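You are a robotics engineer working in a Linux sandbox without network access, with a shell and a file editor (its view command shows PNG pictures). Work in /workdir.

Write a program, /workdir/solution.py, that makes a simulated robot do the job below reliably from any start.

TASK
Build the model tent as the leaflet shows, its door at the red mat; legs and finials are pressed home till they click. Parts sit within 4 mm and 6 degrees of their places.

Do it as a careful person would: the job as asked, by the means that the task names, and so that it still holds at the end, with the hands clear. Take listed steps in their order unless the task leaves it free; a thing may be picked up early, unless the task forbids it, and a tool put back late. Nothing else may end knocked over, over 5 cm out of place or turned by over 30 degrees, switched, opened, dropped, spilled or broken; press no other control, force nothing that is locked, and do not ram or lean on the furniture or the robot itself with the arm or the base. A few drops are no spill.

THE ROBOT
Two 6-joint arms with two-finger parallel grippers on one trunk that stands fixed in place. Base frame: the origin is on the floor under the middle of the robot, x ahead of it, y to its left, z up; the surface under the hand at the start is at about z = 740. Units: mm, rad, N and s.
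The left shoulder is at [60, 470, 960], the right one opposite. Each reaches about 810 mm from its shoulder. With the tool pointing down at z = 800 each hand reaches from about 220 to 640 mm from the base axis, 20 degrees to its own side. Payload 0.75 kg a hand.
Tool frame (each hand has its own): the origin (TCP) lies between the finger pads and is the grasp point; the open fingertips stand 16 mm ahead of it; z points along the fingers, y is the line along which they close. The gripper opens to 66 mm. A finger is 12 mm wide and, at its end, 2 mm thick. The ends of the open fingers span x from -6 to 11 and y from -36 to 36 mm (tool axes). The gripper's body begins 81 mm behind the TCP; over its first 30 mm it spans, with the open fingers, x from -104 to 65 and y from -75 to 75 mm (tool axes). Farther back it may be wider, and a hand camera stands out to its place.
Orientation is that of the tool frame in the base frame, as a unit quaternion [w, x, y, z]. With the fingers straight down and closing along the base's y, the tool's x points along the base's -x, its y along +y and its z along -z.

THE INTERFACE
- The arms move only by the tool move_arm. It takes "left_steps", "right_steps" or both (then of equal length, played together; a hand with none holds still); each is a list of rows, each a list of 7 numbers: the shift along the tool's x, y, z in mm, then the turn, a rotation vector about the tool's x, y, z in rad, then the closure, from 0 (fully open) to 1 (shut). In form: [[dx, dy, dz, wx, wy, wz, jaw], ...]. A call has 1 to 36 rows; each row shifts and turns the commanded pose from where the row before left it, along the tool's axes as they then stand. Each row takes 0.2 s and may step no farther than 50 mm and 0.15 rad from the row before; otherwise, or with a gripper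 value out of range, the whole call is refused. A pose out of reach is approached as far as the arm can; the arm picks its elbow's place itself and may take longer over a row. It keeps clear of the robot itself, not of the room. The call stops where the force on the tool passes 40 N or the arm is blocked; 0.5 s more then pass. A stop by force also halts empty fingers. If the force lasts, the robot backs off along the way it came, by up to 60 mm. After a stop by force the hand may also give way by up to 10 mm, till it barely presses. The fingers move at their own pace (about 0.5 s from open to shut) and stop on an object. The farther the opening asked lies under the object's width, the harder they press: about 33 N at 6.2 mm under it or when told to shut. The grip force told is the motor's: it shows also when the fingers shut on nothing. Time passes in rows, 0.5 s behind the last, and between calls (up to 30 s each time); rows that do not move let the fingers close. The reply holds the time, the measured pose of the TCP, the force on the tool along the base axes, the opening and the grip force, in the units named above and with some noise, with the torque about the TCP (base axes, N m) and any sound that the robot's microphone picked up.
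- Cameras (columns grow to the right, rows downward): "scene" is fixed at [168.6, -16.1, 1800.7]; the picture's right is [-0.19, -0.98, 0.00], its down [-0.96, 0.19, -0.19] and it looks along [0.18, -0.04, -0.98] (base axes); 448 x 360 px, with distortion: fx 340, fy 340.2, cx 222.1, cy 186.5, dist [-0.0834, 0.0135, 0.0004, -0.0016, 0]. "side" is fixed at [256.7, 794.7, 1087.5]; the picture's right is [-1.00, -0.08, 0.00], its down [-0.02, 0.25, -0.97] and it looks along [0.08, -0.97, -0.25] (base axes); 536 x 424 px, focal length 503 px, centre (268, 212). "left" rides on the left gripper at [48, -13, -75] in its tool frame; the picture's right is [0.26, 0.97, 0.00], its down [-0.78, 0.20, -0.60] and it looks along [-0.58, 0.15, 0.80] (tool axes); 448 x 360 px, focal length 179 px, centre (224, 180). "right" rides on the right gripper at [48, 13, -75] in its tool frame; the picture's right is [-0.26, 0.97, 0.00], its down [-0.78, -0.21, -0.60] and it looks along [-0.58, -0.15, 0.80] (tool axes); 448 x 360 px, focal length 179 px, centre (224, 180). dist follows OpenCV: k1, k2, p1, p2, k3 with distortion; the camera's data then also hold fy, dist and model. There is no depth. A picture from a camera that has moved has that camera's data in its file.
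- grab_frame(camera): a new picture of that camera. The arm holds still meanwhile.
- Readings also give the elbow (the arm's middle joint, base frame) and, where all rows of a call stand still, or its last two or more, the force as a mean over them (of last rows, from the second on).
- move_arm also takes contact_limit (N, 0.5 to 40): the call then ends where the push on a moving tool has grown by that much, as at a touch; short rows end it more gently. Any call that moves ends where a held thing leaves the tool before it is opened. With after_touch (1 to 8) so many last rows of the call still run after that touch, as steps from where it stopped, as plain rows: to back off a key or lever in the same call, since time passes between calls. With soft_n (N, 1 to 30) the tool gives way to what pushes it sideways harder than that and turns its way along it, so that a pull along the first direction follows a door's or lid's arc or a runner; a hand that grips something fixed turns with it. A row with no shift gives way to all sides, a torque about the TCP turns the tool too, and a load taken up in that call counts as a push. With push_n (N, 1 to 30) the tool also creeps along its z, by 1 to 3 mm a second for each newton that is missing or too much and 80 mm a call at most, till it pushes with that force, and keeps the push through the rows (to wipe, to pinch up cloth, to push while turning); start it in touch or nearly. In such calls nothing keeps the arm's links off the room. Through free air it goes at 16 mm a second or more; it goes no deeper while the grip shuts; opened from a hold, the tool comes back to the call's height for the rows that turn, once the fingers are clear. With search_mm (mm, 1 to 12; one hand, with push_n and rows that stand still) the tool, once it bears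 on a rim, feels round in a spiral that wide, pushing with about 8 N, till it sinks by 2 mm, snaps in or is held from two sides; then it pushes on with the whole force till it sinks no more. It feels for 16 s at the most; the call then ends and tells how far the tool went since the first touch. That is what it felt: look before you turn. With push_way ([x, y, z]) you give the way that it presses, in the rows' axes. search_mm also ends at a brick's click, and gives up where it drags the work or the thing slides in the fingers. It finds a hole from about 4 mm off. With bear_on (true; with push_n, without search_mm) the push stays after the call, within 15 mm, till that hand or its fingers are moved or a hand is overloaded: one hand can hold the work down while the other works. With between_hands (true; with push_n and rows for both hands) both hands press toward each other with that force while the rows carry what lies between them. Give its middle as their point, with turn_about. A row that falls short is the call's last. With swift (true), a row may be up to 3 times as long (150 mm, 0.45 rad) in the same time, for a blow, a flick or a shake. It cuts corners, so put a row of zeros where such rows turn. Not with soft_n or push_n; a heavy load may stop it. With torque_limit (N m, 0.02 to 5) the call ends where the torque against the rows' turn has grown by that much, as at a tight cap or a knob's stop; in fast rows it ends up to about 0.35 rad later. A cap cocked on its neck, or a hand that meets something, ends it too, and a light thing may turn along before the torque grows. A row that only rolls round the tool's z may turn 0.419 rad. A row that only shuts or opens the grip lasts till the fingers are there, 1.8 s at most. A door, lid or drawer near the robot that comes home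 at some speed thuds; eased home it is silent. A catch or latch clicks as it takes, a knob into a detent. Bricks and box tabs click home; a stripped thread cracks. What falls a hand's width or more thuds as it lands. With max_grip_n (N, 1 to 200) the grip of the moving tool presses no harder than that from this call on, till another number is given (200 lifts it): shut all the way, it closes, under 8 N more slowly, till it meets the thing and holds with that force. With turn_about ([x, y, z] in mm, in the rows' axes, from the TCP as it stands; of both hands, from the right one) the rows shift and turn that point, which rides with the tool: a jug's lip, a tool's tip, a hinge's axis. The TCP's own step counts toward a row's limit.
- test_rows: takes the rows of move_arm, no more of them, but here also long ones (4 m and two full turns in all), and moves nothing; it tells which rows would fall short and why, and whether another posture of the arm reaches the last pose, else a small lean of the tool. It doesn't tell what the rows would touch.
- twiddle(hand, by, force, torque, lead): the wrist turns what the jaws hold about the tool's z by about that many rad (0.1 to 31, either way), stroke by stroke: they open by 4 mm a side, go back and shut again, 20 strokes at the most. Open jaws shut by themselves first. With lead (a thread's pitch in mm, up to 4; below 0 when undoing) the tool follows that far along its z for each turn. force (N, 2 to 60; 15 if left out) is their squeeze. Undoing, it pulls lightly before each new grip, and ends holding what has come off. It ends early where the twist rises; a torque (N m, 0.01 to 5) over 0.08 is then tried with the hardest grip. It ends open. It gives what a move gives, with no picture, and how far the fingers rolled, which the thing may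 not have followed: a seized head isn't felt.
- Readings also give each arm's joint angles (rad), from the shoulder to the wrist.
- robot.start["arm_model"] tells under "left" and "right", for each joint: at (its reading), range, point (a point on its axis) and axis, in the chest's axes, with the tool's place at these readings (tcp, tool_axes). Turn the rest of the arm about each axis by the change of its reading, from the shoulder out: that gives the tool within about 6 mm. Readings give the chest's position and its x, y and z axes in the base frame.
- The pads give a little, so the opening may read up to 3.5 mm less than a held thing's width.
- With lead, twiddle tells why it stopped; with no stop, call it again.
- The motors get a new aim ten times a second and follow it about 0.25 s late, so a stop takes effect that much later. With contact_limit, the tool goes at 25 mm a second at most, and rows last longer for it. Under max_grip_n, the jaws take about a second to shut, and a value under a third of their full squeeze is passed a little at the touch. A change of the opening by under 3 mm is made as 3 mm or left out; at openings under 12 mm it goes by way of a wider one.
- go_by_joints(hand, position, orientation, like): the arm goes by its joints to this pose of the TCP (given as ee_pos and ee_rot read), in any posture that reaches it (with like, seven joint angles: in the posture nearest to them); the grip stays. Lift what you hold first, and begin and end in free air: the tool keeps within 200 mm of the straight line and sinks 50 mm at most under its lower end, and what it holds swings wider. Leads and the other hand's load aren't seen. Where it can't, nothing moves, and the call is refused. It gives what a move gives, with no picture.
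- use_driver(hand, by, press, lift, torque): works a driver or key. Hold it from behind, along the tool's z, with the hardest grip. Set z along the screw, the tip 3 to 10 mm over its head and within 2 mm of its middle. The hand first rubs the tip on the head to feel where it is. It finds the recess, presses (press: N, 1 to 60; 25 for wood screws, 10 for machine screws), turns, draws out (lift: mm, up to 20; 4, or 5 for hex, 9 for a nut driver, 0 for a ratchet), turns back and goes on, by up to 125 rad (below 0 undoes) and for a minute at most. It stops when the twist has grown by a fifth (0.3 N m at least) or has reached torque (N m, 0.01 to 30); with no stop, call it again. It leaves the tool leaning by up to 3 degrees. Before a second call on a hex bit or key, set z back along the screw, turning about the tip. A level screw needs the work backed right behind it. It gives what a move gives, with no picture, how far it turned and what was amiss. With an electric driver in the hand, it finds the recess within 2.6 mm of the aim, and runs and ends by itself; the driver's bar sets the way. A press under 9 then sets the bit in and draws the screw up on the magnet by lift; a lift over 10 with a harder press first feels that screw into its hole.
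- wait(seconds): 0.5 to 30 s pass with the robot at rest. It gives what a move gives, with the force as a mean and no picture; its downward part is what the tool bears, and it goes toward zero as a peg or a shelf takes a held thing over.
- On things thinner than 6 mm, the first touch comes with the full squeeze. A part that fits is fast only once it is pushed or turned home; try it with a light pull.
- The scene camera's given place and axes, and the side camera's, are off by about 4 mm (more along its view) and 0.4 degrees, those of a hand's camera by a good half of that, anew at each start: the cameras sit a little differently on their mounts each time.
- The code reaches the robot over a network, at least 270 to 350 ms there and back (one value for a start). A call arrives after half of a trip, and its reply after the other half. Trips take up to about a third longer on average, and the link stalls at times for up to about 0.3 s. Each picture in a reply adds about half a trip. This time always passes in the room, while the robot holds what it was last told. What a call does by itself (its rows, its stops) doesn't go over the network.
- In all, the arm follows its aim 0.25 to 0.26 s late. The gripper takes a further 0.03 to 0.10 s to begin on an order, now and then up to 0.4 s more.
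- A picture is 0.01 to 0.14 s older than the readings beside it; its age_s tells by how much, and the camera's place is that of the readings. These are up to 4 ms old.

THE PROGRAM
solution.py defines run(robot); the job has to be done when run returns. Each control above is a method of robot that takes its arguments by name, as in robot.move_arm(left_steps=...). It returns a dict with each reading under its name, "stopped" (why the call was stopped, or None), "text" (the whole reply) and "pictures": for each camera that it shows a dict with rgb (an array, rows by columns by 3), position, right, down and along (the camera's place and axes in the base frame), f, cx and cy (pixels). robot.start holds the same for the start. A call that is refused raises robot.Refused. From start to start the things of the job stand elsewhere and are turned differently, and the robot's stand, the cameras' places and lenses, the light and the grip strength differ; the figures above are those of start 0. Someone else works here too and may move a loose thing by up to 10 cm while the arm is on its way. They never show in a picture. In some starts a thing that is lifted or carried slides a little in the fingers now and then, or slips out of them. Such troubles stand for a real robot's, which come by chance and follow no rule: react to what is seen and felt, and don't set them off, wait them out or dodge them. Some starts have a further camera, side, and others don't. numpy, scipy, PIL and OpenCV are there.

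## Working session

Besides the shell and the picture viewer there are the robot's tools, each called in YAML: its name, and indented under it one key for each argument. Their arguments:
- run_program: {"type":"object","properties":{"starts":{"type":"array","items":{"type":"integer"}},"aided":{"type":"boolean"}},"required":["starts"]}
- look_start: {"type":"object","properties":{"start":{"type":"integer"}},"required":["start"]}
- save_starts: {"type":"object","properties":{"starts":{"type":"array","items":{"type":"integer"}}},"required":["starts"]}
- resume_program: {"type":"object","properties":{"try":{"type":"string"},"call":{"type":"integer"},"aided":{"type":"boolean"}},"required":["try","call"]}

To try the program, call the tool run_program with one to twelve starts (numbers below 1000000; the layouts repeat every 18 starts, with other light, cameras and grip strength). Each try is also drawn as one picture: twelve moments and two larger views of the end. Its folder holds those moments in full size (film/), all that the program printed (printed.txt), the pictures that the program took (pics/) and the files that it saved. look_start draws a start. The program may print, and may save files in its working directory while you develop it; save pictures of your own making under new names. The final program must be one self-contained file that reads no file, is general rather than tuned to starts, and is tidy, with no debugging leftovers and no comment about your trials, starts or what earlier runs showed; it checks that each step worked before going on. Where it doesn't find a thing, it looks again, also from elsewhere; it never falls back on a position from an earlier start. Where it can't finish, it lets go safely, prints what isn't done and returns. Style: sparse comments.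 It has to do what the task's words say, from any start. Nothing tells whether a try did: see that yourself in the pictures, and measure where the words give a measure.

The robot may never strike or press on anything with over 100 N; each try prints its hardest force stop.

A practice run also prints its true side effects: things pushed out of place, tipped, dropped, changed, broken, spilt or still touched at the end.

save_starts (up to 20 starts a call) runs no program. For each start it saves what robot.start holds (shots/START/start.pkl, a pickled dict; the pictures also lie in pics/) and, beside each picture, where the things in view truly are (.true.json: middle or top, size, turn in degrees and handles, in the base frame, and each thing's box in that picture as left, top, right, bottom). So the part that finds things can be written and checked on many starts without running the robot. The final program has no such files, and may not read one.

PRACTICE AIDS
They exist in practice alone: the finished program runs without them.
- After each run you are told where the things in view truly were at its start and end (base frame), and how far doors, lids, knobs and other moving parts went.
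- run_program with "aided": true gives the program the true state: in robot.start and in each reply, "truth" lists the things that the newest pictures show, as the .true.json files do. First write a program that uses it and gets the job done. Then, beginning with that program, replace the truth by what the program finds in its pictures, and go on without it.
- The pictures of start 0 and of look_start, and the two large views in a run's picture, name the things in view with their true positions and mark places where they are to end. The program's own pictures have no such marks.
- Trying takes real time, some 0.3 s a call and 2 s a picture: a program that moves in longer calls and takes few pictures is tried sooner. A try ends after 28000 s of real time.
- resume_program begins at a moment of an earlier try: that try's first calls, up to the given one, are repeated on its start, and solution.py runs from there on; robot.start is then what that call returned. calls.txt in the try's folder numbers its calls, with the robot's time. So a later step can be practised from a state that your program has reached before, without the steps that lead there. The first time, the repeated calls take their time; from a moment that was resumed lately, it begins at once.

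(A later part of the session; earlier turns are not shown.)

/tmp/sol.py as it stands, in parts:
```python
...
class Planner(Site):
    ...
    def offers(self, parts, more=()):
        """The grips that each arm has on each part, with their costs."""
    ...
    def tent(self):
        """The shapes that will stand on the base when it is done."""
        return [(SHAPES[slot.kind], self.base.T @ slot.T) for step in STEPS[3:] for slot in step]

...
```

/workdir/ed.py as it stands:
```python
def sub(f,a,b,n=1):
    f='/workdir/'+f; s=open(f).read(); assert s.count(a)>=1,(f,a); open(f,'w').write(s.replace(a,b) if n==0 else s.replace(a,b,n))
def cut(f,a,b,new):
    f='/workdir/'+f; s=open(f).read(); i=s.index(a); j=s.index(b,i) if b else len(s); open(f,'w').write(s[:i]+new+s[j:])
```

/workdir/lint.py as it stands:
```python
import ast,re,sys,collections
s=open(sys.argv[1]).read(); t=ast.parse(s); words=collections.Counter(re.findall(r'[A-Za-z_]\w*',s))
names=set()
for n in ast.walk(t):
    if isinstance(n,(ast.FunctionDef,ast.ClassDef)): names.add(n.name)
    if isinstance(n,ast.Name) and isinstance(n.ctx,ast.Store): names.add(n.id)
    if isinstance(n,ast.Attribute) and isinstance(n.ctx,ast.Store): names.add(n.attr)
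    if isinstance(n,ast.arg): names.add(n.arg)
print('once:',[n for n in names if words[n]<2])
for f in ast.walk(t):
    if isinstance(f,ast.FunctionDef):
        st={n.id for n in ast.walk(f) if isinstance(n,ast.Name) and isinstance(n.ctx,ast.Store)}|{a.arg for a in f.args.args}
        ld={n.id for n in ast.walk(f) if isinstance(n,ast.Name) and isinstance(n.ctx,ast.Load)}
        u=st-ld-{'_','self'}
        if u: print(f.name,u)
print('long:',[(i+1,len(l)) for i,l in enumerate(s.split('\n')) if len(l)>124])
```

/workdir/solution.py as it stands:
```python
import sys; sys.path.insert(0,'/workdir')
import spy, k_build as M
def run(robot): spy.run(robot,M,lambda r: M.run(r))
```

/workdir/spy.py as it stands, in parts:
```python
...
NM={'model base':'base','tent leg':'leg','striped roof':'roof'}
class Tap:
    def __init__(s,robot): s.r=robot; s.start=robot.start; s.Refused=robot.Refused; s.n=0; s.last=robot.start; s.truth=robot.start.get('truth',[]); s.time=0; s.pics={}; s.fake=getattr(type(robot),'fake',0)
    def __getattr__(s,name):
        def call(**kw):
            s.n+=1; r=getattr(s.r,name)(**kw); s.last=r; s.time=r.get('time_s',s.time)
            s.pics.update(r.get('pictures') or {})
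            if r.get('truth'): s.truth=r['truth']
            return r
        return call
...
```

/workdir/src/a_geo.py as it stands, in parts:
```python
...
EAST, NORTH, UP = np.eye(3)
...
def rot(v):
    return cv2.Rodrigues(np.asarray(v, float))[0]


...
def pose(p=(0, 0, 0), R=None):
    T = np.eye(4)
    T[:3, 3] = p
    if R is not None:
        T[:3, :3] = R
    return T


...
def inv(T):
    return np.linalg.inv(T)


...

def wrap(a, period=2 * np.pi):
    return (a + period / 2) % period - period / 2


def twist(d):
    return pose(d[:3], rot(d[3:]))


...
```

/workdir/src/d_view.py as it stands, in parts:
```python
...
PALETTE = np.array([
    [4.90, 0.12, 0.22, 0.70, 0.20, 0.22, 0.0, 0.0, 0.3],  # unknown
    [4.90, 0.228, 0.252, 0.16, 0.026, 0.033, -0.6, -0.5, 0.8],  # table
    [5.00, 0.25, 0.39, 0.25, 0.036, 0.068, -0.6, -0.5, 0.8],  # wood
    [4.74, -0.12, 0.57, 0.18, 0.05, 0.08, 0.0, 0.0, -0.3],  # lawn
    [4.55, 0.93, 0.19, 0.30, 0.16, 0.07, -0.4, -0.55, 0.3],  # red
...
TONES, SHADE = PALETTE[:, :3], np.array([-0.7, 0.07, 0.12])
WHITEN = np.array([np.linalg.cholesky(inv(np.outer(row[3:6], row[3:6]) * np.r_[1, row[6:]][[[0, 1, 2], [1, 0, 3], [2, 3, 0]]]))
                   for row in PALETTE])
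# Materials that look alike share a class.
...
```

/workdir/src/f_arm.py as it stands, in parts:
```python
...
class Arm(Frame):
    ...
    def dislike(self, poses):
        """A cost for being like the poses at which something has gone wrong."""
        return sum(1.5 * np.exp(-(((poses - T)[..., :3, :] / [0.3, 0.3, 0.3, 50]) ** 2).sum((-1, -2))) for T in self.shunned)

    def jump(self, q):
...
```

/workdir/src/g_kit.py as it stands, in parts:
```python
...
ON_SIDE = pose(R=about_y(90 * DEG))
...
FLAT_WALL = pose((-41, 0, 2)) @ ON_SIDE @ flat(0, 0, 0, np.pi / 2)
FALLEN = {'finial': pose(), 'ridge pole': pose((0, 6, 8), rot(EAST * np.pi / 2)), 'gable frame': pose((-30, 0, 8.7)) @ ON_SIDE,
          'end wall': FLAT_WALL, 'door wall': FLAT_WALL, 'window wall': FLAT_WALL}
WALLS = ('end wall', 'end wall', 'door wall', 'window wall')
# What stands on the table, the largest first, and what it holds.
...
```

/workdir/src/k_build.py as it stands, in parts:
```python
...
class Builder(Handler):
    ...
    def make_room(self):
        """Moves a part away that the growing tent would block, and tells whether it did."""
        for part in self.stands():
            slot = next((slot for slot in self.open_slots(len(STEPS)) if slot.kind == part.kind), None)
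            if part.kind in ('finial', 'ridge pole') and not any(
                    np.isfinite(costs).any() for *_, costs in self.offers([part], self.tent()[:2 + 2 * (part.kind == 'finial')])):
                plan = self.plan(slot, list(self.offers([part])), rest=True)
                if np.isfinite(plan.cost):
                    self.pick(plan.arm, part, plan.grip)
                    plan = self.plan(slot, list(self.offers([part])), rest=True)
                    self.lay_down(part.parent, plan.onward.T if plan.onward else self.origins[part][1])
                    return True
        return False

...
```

View /workdir/v/a.png

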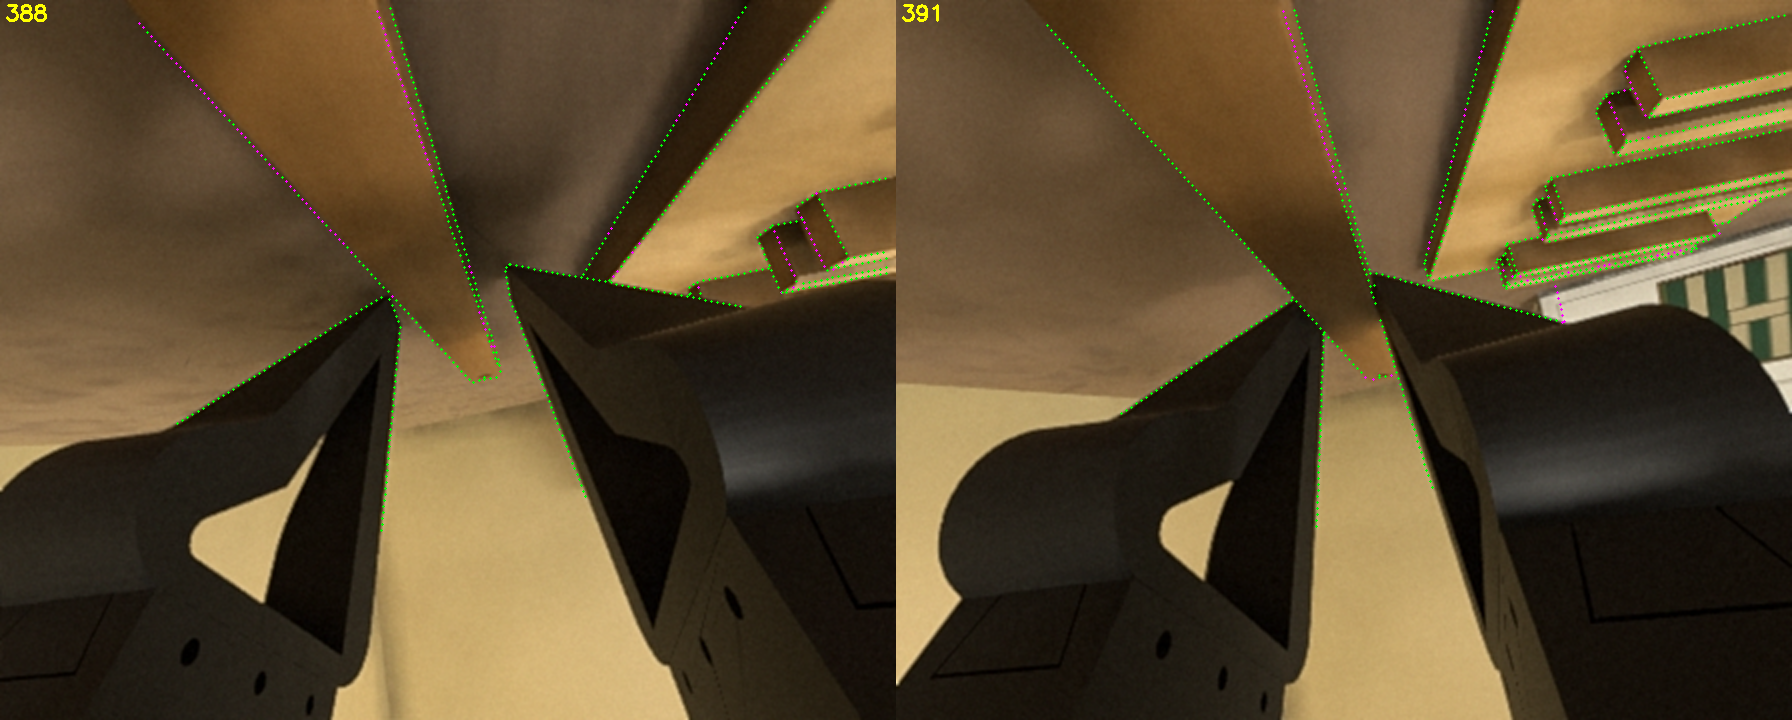

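```bash
cd /workdir; python - <<'E'
import sys; sys.path.insert(0,'/workdir')
from ed import *
cut('src/a_geo.py','def wrap(','def twist(','')
sub('spy.py','M.wrap(','wrap(',0)
sub('spy.py','class Tap:','def wrap(a,p=2*np.pi): return (a+p/2)%p-p/2\nclass Tap:')
sub('src/d_view.py','''WHITEN = np.array([np.linalg.cholesky(inv(np.outer(row[3:6], row[3:6]) * np.r_[1, row[6:]][[[0, 1, 2], [1, 0, 3], [2, 3, 0]]]))
                   for row in PALETTE])''','''CORRELATIONS = np.c_[np.ones(len(PALETTE)), PALETTE[:, 6:]][:, [[0, 1, 2], [1, 0, 3], [2, 3, 0]]]
WHITEN = np.linalg.cholesky(inv(PALETTE[:, 3:6, None] * PALETTE[:, None, 3:6] * CORRELATIONS))''')
sub('src/f_arm.py',"        return sum(1.5 * np.exp(-(((poses - T)[..., :3, :] / [0.3, 0.3, 0.3, 50]) ** 2).sum((-1, -2))) for T in self.shunned)","        return sum(1.5 * np.exp(-(((poses - T)[..., :3, :] / [0.3, 0.3, 0.3, 50]) ** 2).sum((-1, -2)))\n                   for T in self.shunned)")
sub('src/g_kit.py',"""FALLEN = {'finial': pose(), 'ridge pole': pose((0, 6, 8), rot(EAST * np.pi / 2)), 'gable frame': pose((-30, 0, 8.7)) @ ON_SIDE,
          'end wall'""","""FALLEN = {'finial': pose(), 'ridge pole': pose((0, 6, 8), rot(EAST * np.pi / 2)),
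          'gable frame': pose((-30, 0, 8.7)) @ ON_SIDE,
          'end wall'""")
sub('src/k_build.py',"""            if part.kind in ('finial', 'ridge pole') and not any(
                    np.isfinite(costs).any() for *_, costs in self.offers([part], self.tent()[:2 + 2 * (part.kind == 'finial')])):
""","""            later = self.tent()[:4 if part.kind == 'finial' else 2]
            if part.kind in ('finial', 'ridge pole') and not any(
                    np.isfinite(costs).any() for *_, costs in self.offers([part], later)):
""")
E
python merge.py; python lint.py solution.py; sed -n 1514p solution.py; python -c "
import sys; sys.path.insert(0,'/tmp'); import numpy as np, sol, solution; print(abs(sol.WHITEN-solution.WHITEN).max())"; ./pa.sh 0 0 17
```

```text
once: ['run']
long: [(1512, 125)]
                        and self.apart(taker, [taker.solve(T @ second)], [giver.solve(T @ first)], False) > 10 - slack):
0.0
0 left 0 risks 0 calls 279  cpu 17 LAY_DOWN right [ 353. -348. 747.] tilt95;
17 left 0 risks 0 calls 355  cpu 22 HAUL base left [-70. 60.] turn 90;HAND_OVER right [260. 90. 800.];HAND_OVER right [440. 0. 900.];HAND_OVER right [260. -90. 900.];LAY_DOWN right [360. -93. 747.] tilt95;LAY_DOWN right [372. -87. 747.] tilt95;
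```

run_program:
  starts: [103,104,105,106,109,110,113,114,116,118,119,125]

```text
start 103: the program ran to its end; ended at 1195 s after 477 calls; force stops 0; side effects: none; picture: runs/020_start103/film.png
truly, at the start (base frame, mm): model base middle [467.0, -21.0, 757.0], turned -94.0 degrees; end wall middle [434.0, -271.0, 791.0], turned -84.0 degrees; end wall middle [472.0, -268.0, 791.0], turned -84.0 degrees; door wall middle [510.0, -264.0, 791.0], turned -84.0 degrees; window wall middle [548.0, -260.0, 791.0], turned -84.0 degrees; gable frame middle [300.0, 258.0, 788.0], turned 7.0 degrees; gable frame middle [351.0, 264.0, 788.0], turned 7.0 degrees; ridge pole middle [380.0, -384.0, 746.0], turned -94.0 degrees; striped roof middle [568.0, 359.0, 778.0], turned -19.0 degrees; tent leg middle [301.0, 64.0, 800.0], turned -79.0 degrees; tent leg middle [309.0, 23.0, 800.0], turned -79.0 degrees; tent leg middle [317.0, -18.0, 800.0], turned -79.0 degrees; tent leg middle [325.0, -59.0, 800.0], turned -79.0 degrees; finial middle [284.0, -148.0, 748.0], turned -91.0 degrees; finial middle [337.0, -191.0, 748.0], turned 158.0 degrees; gable holder middle [325.0, 261.0, 751.0], turned -83.0 degrees
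truly, at the end (base frame, mm): model base middle [467.0, -21.0, 757.0], turned -94.0 degrees; end wall middle [473.0, 69.0, 796.0], turned -4.0 degrees; end wall middle [462.0, -111.0, 796.0], turned -4.0 degrees; door wall middle [408.0, -17.0, 796.0], turned -94.0 degrees; window wall middle [527.0, -26.0, 796.0], turned -94.0 degrees; gable frame middle [474.0, 69.0, 879.0], turned -94.0 degrees; gable frame middle [461.0, -111.0, 879.0], turned 86.0 degrees; ridge pole middle [467.0, -21.0, 896.0], turned 86.0 degrees; striped roof middle [468.0, -21.0, 883.0], turned -94.0 degrees; tent leg middle [534.0, 64.0, 805.0], turned 24.0 degrees; tent leg middle [414.0, 73.0, 805.0], turned -18.0 degrees; tent leg middle [401.0, -107.0, 805.0], turned -5.0 degrees; tent leg middle [521.0, -115.0, 805.0], turned 176.0 degrees; finial middle [474.0, 69.0, 919.0], turned -169.0 degrees; finial middle [461.0, -111.0, 919.0], turned -74.0 degrees; gable holder middle [326.0, 261.0, 751.0], turned -83.0 degrees
Setback: the ridge pole has left the fingers
The tent is built.

start 104: the program ran to its end; ended at 1225 s after 512 calls; force stops 0; side effects: none; picture: runs/020_start104/film.png
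truly, at the start (base frame, mm): model base middle [432.0, -8.0, 757.0], turned -174.0 degrees; end wall middle [416.0, -287.0, 791.0], turned -99.0 degrees; end wall middle [454.0, -293.0, 791.0], turned -99.0 degrees; door wall middle [491.0, -299.0, 791.0], turned -99.0 degrees; window wall middle [529.0, -305.0, 791.0], turned -99.0 degrees; gable frame middle [250.0, 208.0, 788.0], turned -3.0 degrees; gable frame middle [302.0, 206.0, 788.0], turned -3.0 degrees; ridge pole middle [357.0, -258.0, 746.0], turned -86.0 degrees; striped roof middle [468.0, 279.0, 778.0], turned -107.0 degrees; tent leg middle [227.0, 57.0, 800.0], turned -80.0 degrees; tent leg middle [235.0, 15.0, 800.0], turned -80.0 degrees; tent leg middle [242.0, -26.0, 800.0], turned -80.0 degrees; tent leg middle [249.0, -68.0, 800.0], turned -80.0 degrees; finial middle [257.0, -293.0, 748.0], turned -120.0 degrees; finial middle [630.0, -310.0, 748.0], turned 90.0 degrees; gable holder middle [276.0, 207.0, 751.0], turned -93.0 degrees
truly, at the end (base frame, mm): model base middle [433.0, -9.0, 757.0], turned -174.0 degrees; end wall middle [343.0, -18.0, 796.0], turned -84.0 degrees; end wall middle [522.0, 0.0, 796.0], turned -84.0 degrees; door wall middle [426.0, 51.0, 796.0], turned -174.0 degrees; window wall middle [440.0, -68.0, 796.0], turned -174.0 degrees; gable frame middle [342.0, -18.0, 879.0], turned -174.0 degrees; gable frame middle [521.0, 1.0, 879.0], turned 6.0 degrees; ridge pole middle [431.0, -9.0, 896.0], turned 6.0 degrees; striped roof middle [431.0, -10.0, 883.0], turned 6.0 degrees; tent leg middle [516.0, 60.0, 805.0], turned 17.0 degrees; tent leg middle [337.0, 42.0, 805.0], turned 65.0 degrees; tent leg middle [349.0, -78.0, 805.0], turned -175.0 degrees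; tent leg middle [528.0, -59.0, 805.0], turned 158.0 degrees; finial middle [341.0, -18.0, 919.0], turned 152.0 degrees; finial middle [520.0, 1.0, 919.0], turned -72.0 degrees; wall holder middle [472.0, -296.0, 752.0], turned -99.0 degrees
Setback: the finial has moved
The tent is built.

start 105: the program ran to its end; ended at 1023 s after 290 calls; force stops 0; side effects: none; picture: runs/020_start105/film.png
truly, at the start (base frame, mm): model base middle [470.0, -166.0, 757.0], turned -98.0 degrees; end wall middle [403.0, -455.0, 791.0], turned -72.0 degrees; end wall middle [439.0, -443.0, 791.0], turned -72.0 degrees; door wall middle [476.0, -431.0, 791.0], turned -72.0 degrees; window wall middle [512.0, -420.0, 791.0], turned -72.0 degrees; gable frame middle [249.0, 114.0, 788.0], turned 18.0 degrees; gable frame middle [298.0, 130.0, 788.0], turned 18.0 degrees; ridge pole middle [277.0, -329.0, 746.0], turned 85.0 degrees; striped roof middle [451.0, 110.0, 778.0], turned -83.0 degrees; tent leg middle [241.0, -50.0, 800.0], turned -99.0 degrees; tent leg middle [234.0, -91.0, 800.0], turned -99.0 degrees; tent leg middle [227.0, -133.0, 800.0], turned -99.0 degrees; tent leg middle [221.0, -174.0, 800.0], turned -99.0 degrees; finial middle [335.0, -268.0, 748.0], turned 99.0 degrees; finial middle [333.0, -510.0, 748.0], turned 76.0 degrees; gable holder middle [274.0, 122.0, 751.0], turned -72.0 degrees
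truly, at the end (base frame, mm): model base middle [470.0, -166.0, 757.0], turned -98.0 degrees; end wall middle [403.0, -455.0, 791.0], turned -72.0 degrees; end wall middle [439.0, -443.0, 791.0], turned -72.0 degrees; door wall middle [476.0, -431.0, 791.0], turned -72.0 degrees; window wall middle [512.0, -420.0, 791.0], turned -72.0 degrees; gable frame middle [249.0, 114.0, 788.0], turned 18.0 degrees; gable frame middle [298.0, 130.0, 788.0], turned 18.0 degrees; ridge pole middle [277.0, -329.0, 746.0], turned 85.0 degrees; striped roof middle [451.0, 110.0, 778.0], turned -83.0 degrees; tent leg middle [542.0, -85.0, 805.0], turned -40.0 degrees; tent leg middle [423.0, -68.0, 805.0], turned 38.0 degrees; tent leg middle [398.0, -247.0, 805.0], turned -84.0 degrees; tent leg middle [516.0, -263.0, 805.0], turned 7.0 degrees; finial middle [335.0, -268.0, 748.0], turned 99.0 degrees; finial middle [333.0, -510.0, 748.0], turned 76.0 degrees; wall holder middle [458.0, -437.0, 752.0], turned -72.0 degrees
Setback: the wall holder is not where it was
Setback: the fingers closed to 0 mm on the end wall
Setback: no grip serves for the end wall
Setback: no grip serves for the end wall
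Setback: no grip serves for the end wall
Not in place: end wall, end wall, window wall, door wall, gable frame, gable frame, ridge pole, roof, finial, finial

start 106: the program ran to its end; ended at 1316 s after 548 calls; force stops 0; side effects: none; picture: runs/020_start106/film.png
truly, at the start (base frame, mm): model base middle [511.0, 11.0, 757.0], turned -79.0 degrees; end wall middle [426.0, -315.0, 791.0], turned -76.0 degrees; end wall middle [463.0, -306.0, 791.0], turned -76.0 degrees; door wall middle [500.0, -297.0, 791.0], turned -76.0 degrees; window wall middle [537.0, -288.0, 791.0], turned -76.0 degrees; gable frame middle [280.0, 248.0, 788.0], turned 10.0 degrees; gable frame middle [331.0, 257.0, 788.0], turned 10.0 degrees; ridge pole middle [320.0, -270.0, 746.0], turned 102.0 degrees; striped roof middle [497.0, 267.0, 778.0], turned -1.0 degrees; tent leg middle [275.0, 103.0, 800.0], turned -89.0 degrees; tent leg middle [276.0, 61.0, 800.0], turned -89.0 degrees; tent leg middle [277.0, 19.0, 800.0], turned -89.0 degrees; tent leg middle [278.0, -23.0, 800.0], turned -89.0 degrees; finial middle [657.0, -287.0, 748.0], turned -2.0 degrees; finial middle [356.0, -105.0, 748.0], turned 65.0 degrees; leg holder middle [277.0, 40.0, 753.0], turned -89.0 degrees
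truly, at the end (base frame, mm): model base middle [479.0, 31.0, 757.0], turned -77.0 degrees; end wall middle [459.0, 119.0, 796.0], turned 13.0 degrees; end wall middle [500.0, -57.0, 796.0], turned 13.0 degrees; door wall middle [421.0, 18.0, 796.0], turned 103.0 degrees; window wall middle [537.0, 45.0, 796.0], turned -77.0 degrees; gable frame middle [458.0, 119.0, 879.0], turned -77.0 degrees; gable frame middle [499.0, -56.0, 879.0], turned 103.0 degrees; ridge pole middle [479.0, 31.0, 896.0], turned 103.0 degrees; striped roof middle [478.0, 32.0, 883.0], turned -77.0 degrees; tent leg middle [400.0, 105.0, 805.0], turned 12.0 degrees; tent leg middle [517.0, 132.0, 805.0], turned 88.0 degrees; tent leg middle [441.0, -70.0, 805.0], turned -106.0 degrees; tent leg middle [558.0, -43.0, 805.0], turned 165.0 degrees; finial middle [458.0, 119.0, 919.0], turned -144.0 degrees; finial middle [499.0, -56.0, 919.0], turned -85.0 degrees; gable holder middle [310.0, 250.0, 751.0], turned -80.0 degrees
The tent is built.

start 109: the program ran to its end; ended at 1282 s after 516 calls; force stops 0; side effects: none; picture: runs/020_start109/film.png
truly, at the start (base frame, mm): model base middle [464.0, 64.0, 757.0], turned -92.0 degrees; end wall middle [471.0, -232.0, 791.0], turned -112.0 degrees; end wall middle [506.0, -246.0, 791.0], turned -112.0 degrees; door wall middle [541.0, -260.0, 791.0], turned -112.0 degrees; window wall middle [576.0, -275.0, 791.0], turned -112.0 degrees; gable frame middle [343.0, 331.0, 788.0], turned 21.0 degrees; gable frame middle [391.0, 350.0, 788.0], turned 21.0 degrees; ridge pole middle [489.0, -113.0, 746.0], turned 177.0 degrees; striped roof middle [538.0, 430.0, 778.0], turned -89.0 degrees; tent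 leg middle [312.0, 181.0, 800.0], turned -105.0 degrees; tent leg middle [301.0, 141.0, 800.0], turned -105.0 degrees; tent leg middle [290.0, 100.0, 800.0], turned -105.0 degrees; tent leg middle [279.0, 59.0, 800.0], turned -105.0 degrees; finial middle [278.0, -47.0, 748.0], turned -80.0 degrees; finial middle [296.0, -121.0, 748.0], turned -30.0 degrees; gable holder middle [367.0, 340.0, 751.0], turned -69.0 degrees
truly, at the end (base frame, mm): model base middle [463.0, 65.0, 757.0], turned -92.0 degrees; end wall middle [466.0, 155.0, 796.0], turned -2.0 degrees; end wall middle [460.0, -25.0, 796.0], turned 178.0 degrees; door wall middle [403.0, 68.0, 796.0], turned -92.0 degrees; window wall middle [522.0, 64.0, 796.0], turned -92.0 degrees; gable frame middle [465.0, 155.0, 879.0], turned 88.0 degrees; gable frame middle [460.0, -25.0, 879.0], turned 88.0 degrees; ridge pole middle [462.0, 65.0, 896.0], turned 88.0 degrees; striped roof middle [462.0, 66.0, 883.0], turned 88.0 degrees; tent leg middle [406.0, 157.0, 805.0], turned -136.0 degrees; tent leg middle [525.0, 153.0, 805.0], turned 179.0 degrees; tent leg middle [400.0, -23.0, 805.0], turned 178.0 degrees; tent leg middle [520.0, -27.0, 805.0], turned 179.0 degrees; finial middle [465.0, 155.0, 919.0], turned 82.0 degrees; finial middle [460.0, -25.0, 919.0], turned 177.0 degrees; gable holder middle [368.0, 340.0, 751.0], turned -69.0 degrees
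The tent is built.

start 110: the program ran to its end; ended at 1301 s after 539 calls; force stops 0; side effects: none; picture: runs/020_start110/film.png
truly, at the start (base frame, mm): model base middle [527.0, 40.0, 757.0], turned -77.0 degrees; end wall middle [486.0, -247.0, 791.0], turned -120.0 degrees; end wall middle [519.0, -266.0, 791.0], turned -120.0 degrees; door wall middle [551.0, -286.0, 791.0], turned -120.0 degrees; window wall middle [584.0, -305.0, 791.0], turned -120.0 degrees; gable frame middle [299.0, 237.0, 788.0], turned -13.0 degrees; gable frame middle [350.0, 225.0, 788.0], turned -13.0 degrees; ridge pole middle [326.0, -303.0, 746.0], turned 69.0 degrees; striped roof middle [584.0, 390.0, 778.0], turned 113.0 degrees; tent leg middle [276.0, 98.0, 800.0], turned -90.0 degrees; tent leg middle [276.0, 56.0, 800.0], turned -90.0 degrees; tent leg middle [276.0, 14.0, 800.0], turned -90.0 degrees; tent leg middle [276.0, -28.0, 800.0], turned -90.0 degrees; finial middle [384.0, -134.0, 748.0], turned -164.0 degrees; finial middle [274.0, -162.0, 748.0], turned 92.0 degrees; gable holder middle [325.0, 231.0, 751.0], turned -103.0 degrees
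truly, at the end (base frame, mm): model base middle [494.0, 61.0, 757.0], turned -90.0 degrees; end wall middle [496.0, 151.0, 796.0], turned 0.0 degrees; end wall middle [496.0, -29.0, 796.0], turned 180.0 degrees; door wall middle [435.0, 62.0, 796.0], turned -90.0 degrees; window wall middle [555.0, 61.0, 796.0], turned -90.0 degrees; gable frame middle [495.0, 151.0, 879.0], turned -90.0 degrees; gable frame middle [494.0, -29.0, 879.0], turned 90.0 degrees; ridge pole middle [494.0, 61.0, 896.0], turned -90.0 degrees; striped roof middle [494.0, 62.0, 883.0], turned 90.0 degrees; tent leg middle [435.0, 151.0, 805.0], turned -136.0 degrees; tent leg middle [434.0, -29.0, 805.0], turned -135.0 degrees; tent leg middle [555.0, 151.0, 805.0], turned -151.0 degrees; tent leg middle [554.0, -29.0, 805.0], turned 165.0 degrees; finial middle [495.0, 151.0, 919.0], turned -144.0 degrees; finial middle [494.0, -28.0, 919.0], turned -78.0 degrees; gable holder middle [325.0, 231.0, 751.0], turned -103.0 degrees
The tent is built.

start 113: the program ran to its end; ended at 1379 s after 582 calls; force stops 0; side effects: none; picture: runs/020_start113/film.png
truly, at the start (base frame, mm): model base middle [458.0, -125.0, 757.0], turned 173.0 degrees; end wall middle [495.0, -316.0, 791.0], turned -98.0 degrees; end wall middle [532.0, -321.0, 791.0], turned -98.0 degrees; door wall middle [570.0, -326.0, 791.0], turned -98.0 degrees; window wall middle [608.0, -331.0, 791.0], turned -98.0 degrees; gable frame middle [238.0, 181.0, 788.0], turned -6.0 degrees; gable frame middle [289.0, 176.0, 788.0], turned -6.0 degrees; ridge pole middle [306.0, -353.0, 746.0], turned 93.0 degrees; striped roof middle [485.0, 185.0, 778.0], turned -172.0 degrees; tent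 leg middle [276.0, -28.0, 800.0], turned -95.0 degrees; tent leg middle [272.0, -70.0, 800.0], turned -95.0 degrees; tent leg middle [269.0, -112.0, 800.0], turned -95.0 degrees; tent leg middle [265.0, -153.0, 800.0], turned -95.0 degrees; finial middle [407.0, -293.0, 748.0], turned 122.0 degrees; finial middle [377.0, -420.0, 748.0], turned 162.0 degrees; leg holder middle [270.0, -91.0, 753.0], turned -95.0 degrees
truly, at the end (base frame, mm): model base middle [458.0, -126.0, 757.0], turned 173.0 degrees; end wall middle [547.0, -136.0, 796.0], turned 84.0 degrees; end wall middle [368.0, -115.0, 796.0], turned -97.0 degrees; door wall middle [465.0, -66.0, 796.0], turned 173.0 degrees; window wall middle [451.0, -185.0, 796.0], turned -7.0 degrees; gable frame middle [548.0, -136.0, 879.0], turned -7.0 degrees; gable frame middle [368.0, -115.0, 879.0], turned -7.0 degrees; striped roof middle [459.0, -126.0, 883.0], turned -7.0 degrees; tent leg middle [554.0, -76.0, 805.0], turned -19.0 degrees; tent leg middle [540.0, -196.0, 805.0], turned 11.0 degrees; tent leg middle [375.0, -56.0, 805.0], turned 9.0 degrees; tent leg middle [361.0, -175.0, 805.0], turned -110.0 degrees; finial middle [369.0, -115.0, 919.0], turned 171.0 degrees; finial middle [549.0, -136.0, 919.0], turned -83.0 degrees; wall holder middle [550.0, -323.0, 752.0], turned -98.0 degrees; gable holder middle [264.0, 179.0, 751.0], turned -96.0 degrees
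Setback: the finial has moved
The tent is built.

start 114: the program ran to its end; ended at 1253 s after 515 calls; force stops 0; side effects: none; picture: runs/020_start114/film.png
truly, at the start (base frame, mm): model base middle [515.0, 15.0, 757.0], turned 174.0 degrees; end wall middle [403.0, -209.0, 791.0], turned -75.0 degrees; end wall middle [439.0, -199.0, 791.0], turned -75.0 degrees; door wall middle [476.0, -189.0, 791.0], turned -75.0 degrees; window wall middle [513.0, -179.0, 791.0], turned -75.0 degrees; gable frame middle [302.0, 282.0, 788.0], turned -16.0 degrees; gable frame middle [352.0, 268.0, 788.0], turned -16.0 degrees; ridge pole middle [448.0, -339.0, 746.0], turned 164.0 degrees; striped roof middle [551.0, 277.0, 778.0], turned -95.0 degrees; tent leg middle [282.0, 2.0, 800.0], turned -87.0 degrees; tent leg middle [284.0, -39.0, 800.0], turned -87.0 degrees; tent leg middle [287.0, -81.0, 800.0], turned -87.0 degrees; tent leg middle [289.0, -123.0, 800.0], turned -87.0 degrees; finial middle [600.0, -167.0, 748.0], turned -73.0 degrees; finial middle [577.0, -261.0, 748.0], turned 122.0 degrees; leg holder middle [286.0, -60.0, 753.0], turned -87.0 degrees
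truly, at the end (base frame, mm): model base middle [443.0, 57.0, 757.0], turned 146.0 degrees; end wall middle [369.0, 108.0, 796.0], turned -124.0 degrees; end wall middle [519.0, 7.0, 796.0], turned -124.0 degrees; door wall middle [476.0, 107.0, 796.0], turned -34.0 degrees; window wall middle [409.0, 8.0, 796.0], turned 146.0 degrees; gable frame middle [519.0, 7.0, 879.0], turned -34.0 degrees; gable frame middle [369.0, 106.0, 879.0], turned 146.0 degrees; ridge pole middle [444.0, 56.0, 896.0], turned 146.0 degrees; striped roof middle [443.0, 57.0, 883.0], turned -34.0 degrees; tent leg middle [552.0, 57.0, 805.0], turned 25.0 degrees; tent leg middle [485.0, -43.0, 805.0], turned -18.0 degrees; tent leg middle [402.0, 157.0, 805.0], turned -153.0 degrees; tent leg middle [335.0, 57.0, 805.0], turned 177.0 degrees; finial middle [369.0, 106.0, 919.0], turned -50.0 degrees; finial middle [519.0, 6.0, 919.0], turned -114.0 degrees; gable holder middle [326.0, 275.0, 751.0], turned -106.0 degrees
The tent is built.

start 116: the program ran to its end; ended at 1322 s after 536 calls; force stops 0; side effects: none; picture: runs/020_start116/film.png
truly, at the start (base frame, mm): model base middle [583.0, -57.0, 757.0], turned -180.0 degrees; end wall middle [526.0, -345.0, 791.0], turned -99.0 degrees; end wall middle [563.0, -352.0, 791.0], turned -99.0 degrees; door wall middle [601.0, -358.0, 791.0], turned -99.0 degrees; window wall middle [638.0, -364.0, 791.0], turned -99.0 degrees; gable frame middle [332.0, 200.0, 788.0], turned -4.0 degrees; gable frame middle [384.0, 196.0, 788.0], turned -4.0 degrees; ridge pole middle [373.0, -481.0, 746.0], turned 65.0 degrees; striped roof middle [638.0, 257.0, 778.0], turned 97.0 degrees; tent leg middle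 [374.0, -62.0, 800.0], turned -72.0 degrees; tent leg middle [387.0, -102.0, 800.0], turned -72.0 degrees; tent leg middle [401.0, -142.0, 800.0], turned -72.0 degrees; tent leg middle [414.0, -182.0, 800.0], turned -72.0 degrees; finial middle [587.0, -233.0, 748.0], turned -162.0 degrees; finial middle [385.0, -307.0, 748.0], turned 26.0 degrees; leg holder middle [394.0, -122.0, 753.0], turned -72.0 degrees
truly, at the end (base frame, mm): model base middle [504.0, -1.0, 757.0], turned 116.0 degrees; end wall middle [542.0, -82.0, 796.0], turned -155.0 degrees; end wall middle [466.0, 81.0, 796.0], turned -155.0 degrees; door wall middle [559.0, 24.0, 796.0], turned -64.0 degrees; window wall middle [450.0, -26.0, 796.0], turned -64.0 degrees; gable frame middle [543.0, -83.0, 879.0], turned -64.0 degrees; gable frame middle [466.0, 80.0, 879.0], turned -64.0 degrees; ridge pole middle [504.0, -2.0, 896.0], turned -64.0 degrees; striped roof middle [506.0, -2.0, 883.0], turned 115.0 degrees; tent leg middle [597.0, -56.0, 805.0], turned -4.0 degrees; tent leg middle [519.0, 106.0, 805.0], turned -4.0 degrees; tent leg middle [411.0, 54.0, 805.0], turned 24.0 degrees; tent leg middle [489.0, -108.0, 805.0], turned -170.0 degrees; finial middle [466.0, 79.0, 919.0], turned -161.0 degrees; finial middle [544.0, -83.0, 919.0], turned -114.0 degrees; gable holder middle [358.0, 196.0, 751.0], turned -94.0 degrees
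The tent is built.

start 118: the program ran to its end; ended at 1275 s after 559 calls; force stops 0; side effects: none; picture: runs/020_start118/film.png
truly, at the start (base frame, mm): model base middle [468.0, 49.0, 757.0], turned 12.0 degrees; end wall middle [448.0, -176.0, 791.0], turned -108.0 degrees; end wall middle [484.0, -188.0, 791.0], turned -108.0 degrees; door wall middle [520.0, -199.0, 791.0], turned -108.0 degrees; window wall middle [556.0, -211.0, 791.0], turned -108.0 degrees; gable frame middle [247.0, 275.0, 788.0], turned -4.0 degrees; gable frame middle [299.0, 272.0, 788.0], turned -4.0 degrees; ridge pole middle [387.0, -357.0, 746.0], turned 173.0 degrees; striped roof middle [491.0, 302.0, 778.0], turned -88.0 degrees; tent leg middle [241.0, 113.0, 800.0], turned -91.0 degrees; tent leg middle [240.0, 71.0, 800.0], turned -91.0 degrees; tent leg middle [239.0, 29.0, 800.0], turned -91.0 degrees; tent leg middle [238.0, -13.0, 800.0], turned -91.0 degrees; finial middle [250.0, -114.0, 748.0], turned -129.0 degrees; finial middle [351.0, -126.0, 748.0], turned 64.0 degrees; gable holder middle [273.0, 273.0, 751.0], turned -94.0 degrees
truly, at the end (base frame, mm): model base middle [468.0, 49.0, 757.0], turned 12.0 degrees; end wall middle [556.0, 67.0, 796.0], turned -78.0 degrees; end wall middle [380.0, 28.0, 796.0], turned -77.0 degrees; door wall middle [481.0, -10.0, 796.0], turned -168.0 degrees; window wall middle [456.0, 107.0, 796.0], turned -167.0 degrees; gable frame middle [379.0, 29.0, 879.0], turned -167.0 degrees; gable frame middle [555.0, 68.0, 879.0], turned 12.0 degrees; ridge pole middle [467.0, 48.0, 896.0], turned -167.0 degrees; striped roof middle [467.0, 49.0, 883.0], turned -167.0 degrees; tent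 leg middle [569.0, 9.0, 805.0], turned -2.0 degrees; tent leg middle [543.0, 127.0, 805.0], turned 27.0 degrees; tent leg middle [367.0, 88.0, 805.0], turned -54.0 degrees; tent leg middle [393.0, -29.0, 805.0], turned -123.0 degrees; finial middle [378.0, 29.0, 919.0], turned -69.0 degrees; finial middle [554.0, 68.0, 919.0], turned -108.0 degrees; gable holder middle [275.0, 271.0, 751.0], turned -94.0 degrees
Setback: the roof has moved
Setback: the fingers closed to 0 mm on the roof
The tent is built.

start 119: the program ran to its end; ended at 1350 s after 573 calls; force stops 0; side effects: none; picture: runs/020_start119/film.png
truly, at the start (base frame, mm): model base middle [491.0, 12.0, 757.0], turned -169.0 degrees; end wall middle [545.0, -304.0, 791.0], turned -76.0 degrees; end wall middle [582.0, -295.0, 791.0], turned -76.0 degrees; door wall middle [619.0, -286.0, 791.0], turned -76.0 degrees; window wall middle [656.0, -276.0, 791.0], turned -76.0 degrees; gable frame middle [310.0, 263.0, 788.0], turned 12.0 degrees; gable frame middle [361.0, 274.0, 788.0], turned 12.0 degrees; ridge pole middle [337.0, -263.0, 746.0], turned -59.0 degrees; striped roof middle [607.0, 282.0, 778.0], turned 114.0 degrees; tent leg middle [281.0, 96.0, 800.0], turned -88.0 degrees; tent leg middle [282.0, 54.0, 800.0], turned -88.0 degrees; tent leg middle [283.0, 12.0, 800.0], turned -88.0 degrees; tent leg middle [284.0, -30.0, 800.0], turned -88.0 degrees; finial middle [421.0, -139.0, 748.0], turned 128.0 degrees; finial middle [543.0, -150.0, 748.0], turned 121.0 degrees; leg holder middle [282.0, 33.0, 753.0], turned -88.0 degrees
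truly, at the end (base frame, mm): model base middle [462.0, 0.0, 757.0], turned -167.0 degrees; end wall middle [549.0, 22.0, 796.0], turned -77.0 degrees; end wall middle [374.0, -21.0, 796.0], turned -77.0 degrees; door wall middle [448.0, 58.0, 796.0], turned -167.0 degrees; window wall middle [476.0, -58.0, 796.0], turned -167.0 degrees; gable frame middle [376.0, -20.0, 879.0], turned -167.0 degrees; gable frame middle [550.0, 21.0, 879.0], turned 13.0 degrees; ridge pole middle [463.0, 1.0, 896.0], turned -167.0 degrees; striped roof middle [464.0, -1.0, 883.0], turned -167.0 degrees; tent leg middle [361.0, 38.0, 805.0], turned 27.0 degrees; tent leg middle [388.0, -79.0, 805.0], turned -31.0 degrees; tent leg middle [536.0, 79.0, 805.0], turned -168.0 degrees; tent leg middle [563.0, -38.0, 805.0], turned -175.0 degrees; finial middle [551.0, 21.0, 919.0], turned -102.0 degrees; finial middle [377.0, -20.0, 919.0], turned -168.0 degrees; gable holder middle [339.0, 268.0, 751.0], turned -78.0 degrees
The tent is built.

start 125: the program ran to its end; ended at 1438 s after 587 calls; force stops 0; side effects: none; picture: runs/020_start125/film.png
truly, at the start (base frame, mm): model base middle [593.0, 81.0, 757.0], turned 103.0 degrees; end wall middle [567.0, -237.0, 791.0], turned -99.0 degrees; end wall middle [604.0, -243.0, 791.0], turned -99.0 degrees; door wall middle [642.0, -249.0, 791.0], turned -99.0 degrees; window wall middle [679.0, -255.0, 791.0], turned -99.0 degrees; gable frame middle [385.0, 356.0, 788.0], turned 15.0 degrees; gable frame middle [436.0, 370.0, 788.0], turned 15.0 degrees; ridge pole middle [487.0, -331.0, 746.0], turned 93.0 degrees; striped roof middle [611.0, 385.0, 778.0], turned -83.0 degrees; tent leg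 middle [364.0, 122.0, 800.0], turned -76.0 degrees; tent leg middle [374.0, 81.0, 800.0], turned -76.0 degrees; tent leg middle [383.0, 40.0, 800.0], turned -76.0 degrees; tent leg middle [393.0, -1.0, 800.0], turned -76.0 degrees; finial middle [367.0, -191.0, 748.0], turned -48.0 degrees; finial middle [323.0, -246.0, 748.0], turned 88.0 degrees; leg holder middle [378.0, 60.0, 753.0], turned -76.0 degrees
truly, at the end (base frame, mm): model base middle [528.0, 118.0, 757.0], turned -165.0 degrees; end wall middle [615.0, 139.0, 796.0], turned -76.0 degrees; end wall middle [440.0, 95.0, 796.0], turned -75.0 degrees; door wall middle [512.0, 176.0, 796.0], turned 15.0 degrees; window wall middle [543.0, 60.0, 796.0], turned -165.0 degrees; gable frame middle [441.0, 95.0, 879.0], turned -165.0 degrees; gable frame middle [615.0, 141.0, 879.0], turned 15.0 degrees; ridge pole middle [528.0, 117.0, 896.0], turned -165.0 degrees; striped roof middle [528.0, 118.0, 883.0], turned 15.0 degrees; tent leg middle [630.0, 83.0, 805.0], turned -10.0 degrees; tent leg middle [600.0, 199.0, 805.0], turned 2.0 degrees; tent leg middle [456.0, 37.0, 805.0], turned -76.0 degrees; tent leg middle [426.0, 153.0, 805.0], turned -150.0 degrees; finial middle [442.0, 95.0, 919.0], turned -97.0 degrees; finial middle [615.0, 141.0, 919.0], turned 88.0 degrees; gable holder middle [414.0, 362.0, 751.0], turned -75.0 degrees
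The tent is built.
```

```bash
cd /workdir; cp solution.py sol_020.py; ls runs/020_start105 runs/020_start105/pics | head -30 | tr '\n' ' '; ls runs/020_start105/pics/*.png | sed 's/.*\///' | tr '\n' ' '
```

```text
runs/020_start105: calls.txt film film.png pics printed.txt solution.py  runs/020_start105/pics: 000_left.json 000_left.png 000_right.json 000_right.png 000_scene.json 000_scene.png 000_side.json 000_side.png 004_scene.json 004_scene.png 007_left.json 007_left.png 009_left.json 009_left.png 012_left.json 012_left.png 017_right.json 017_right.png 018_left.json 018_left.png 019_right.json 000_left.png 000_right.png 000_scene.png 000_side.png 004_scene.png 007_left.png 009_left.png 012_left.png 017_right.png 018_left.png 019_right.png 022_right.png 024_right.png 027_right.png 029_right.png 033_right.png 039_left.png 040_right.png 043_left.png 044_right.png 050_left.png 051_right.png 064_left.png 065_right.png 071_right.png 073_right.png 076_right.png 079_right.png 083_left.png 084_right.png 087_left.png 088_right.png 100_left.png 101_right.png 105_right.png 107_right.png 110_right.png 113_right.png 118_left.png 119_right.png 121_left.png 122_right.png 134_left.png 135_right.png 140_right.png 142_right.png 144_right.png 147_right.png 152_left.png 153_right.png 156_left.png 157_right.png 167_left.png 168_right.png 173_right.png 176_scene.png 179_left.png 181_left.png 184_left.png 190_right.png 194_left.png 199_right.png 205_left.png 210_right.png 215_left.png 217_left.png 219_left.png 224_scene.png 227_left.png 229_left.png 234_right.png 238_left.png 241_left.png 243_left.png 246_left.png 248_left.png 254_right.png 256_right.png 258_right.png 261_right.png 263_scene.png 266_left.png 268_left.png 273_right.png 277_left.png 279_left.png 282_left.png 285_left.png 287_left.png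 293_right.png 295_right.png 297_right.png 299_right.png 301_scene.png 304_left.png 306_left.png 310_right.png 315_left.png 317_left.png 319_left.png 322_left.png 324_left.png 330_right.png 332_right.png 334_right.png 336_right.png 
```

```bash
cd /workdir; ls; wc -l src/*.py solution.py; cat runs/020_start105/printed.txt | head -60; ls runs/020_start105/pics | head -40
```

```text
__pycache__
arm0.py
body1.py
cal1.py
cal2.py
cal3.py
cal3.txt
cal_items.pkl
cal_starts.pkl
dims.json
ed.py
err1.py
feas.py
feas2.py
feas3.py
fin.py
fing.py
fing2.py
fit0.py
fr1.py
fr2.py
fr3.py
geo.py
id1.py
ih.py
kin.py
lay.py
lg.sh
lib0.py
lib1.py
lint.py
merge.py
models.py
mount.pkl
ov.py
pa.sh
pal1.py
pal2.py
paper.py
pics
raw.py
reach.pkl
runs
sh1.py
shots
sol_020.py
solution.py
spy.py
src
src_old1
start0
stub.py
sv.py
t1.py
t2.py
t_ret.py
tb.py
tl.py
ts1.py
ts2.py
ts3.py
ts4.py
v
vis0.py
   106 src/a_geo.py
   155 src/b_shapes.py
    90 src/c_kin.py
   309 src/d_view.py
   198 src/e_world.py
   195 src/f_arm.py
    85 src/g_kit.py
   251 src/h_site.py
   168 src/i_plan.py
   229 src/j_hand.py
   187 src/k_build.py
  1983 solution.py
  3956 total
Setback: the wall holder is not where it was
Setback: the fingers closed to 0 mm on the end wall
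Setback: no grip serves for the end wall
Setback: no grip serves for the end wall
Setback: no grip serves for the end wall
Not in place: end wall, end wall, window wall, door wall, gable frame, gable frame, ridge pole, roof, finial, finial
000_left.json
000_left.png
000_right.json
000_right.png
000_scene.json
000_scene.png
000_side.json
000_side.png
004_scene.json
004_scene.png
007_left.json
007_left.png
009_left.json
009_left.png
012_left.json
012_left.png
017_right.json
017_right.png
018_left.json
018_left.png
019_right.json
019_right.png
022_right.json
022_right.png
024_right.json
024_right.png
027_right.json
027_right.png
029_right.json
029_right.png
033_right.json
033_right.png
039_left.json
039_left.png
040_right.json
040_right.png
043_left.json
043_left.png
044_right.json
044_right.png
```

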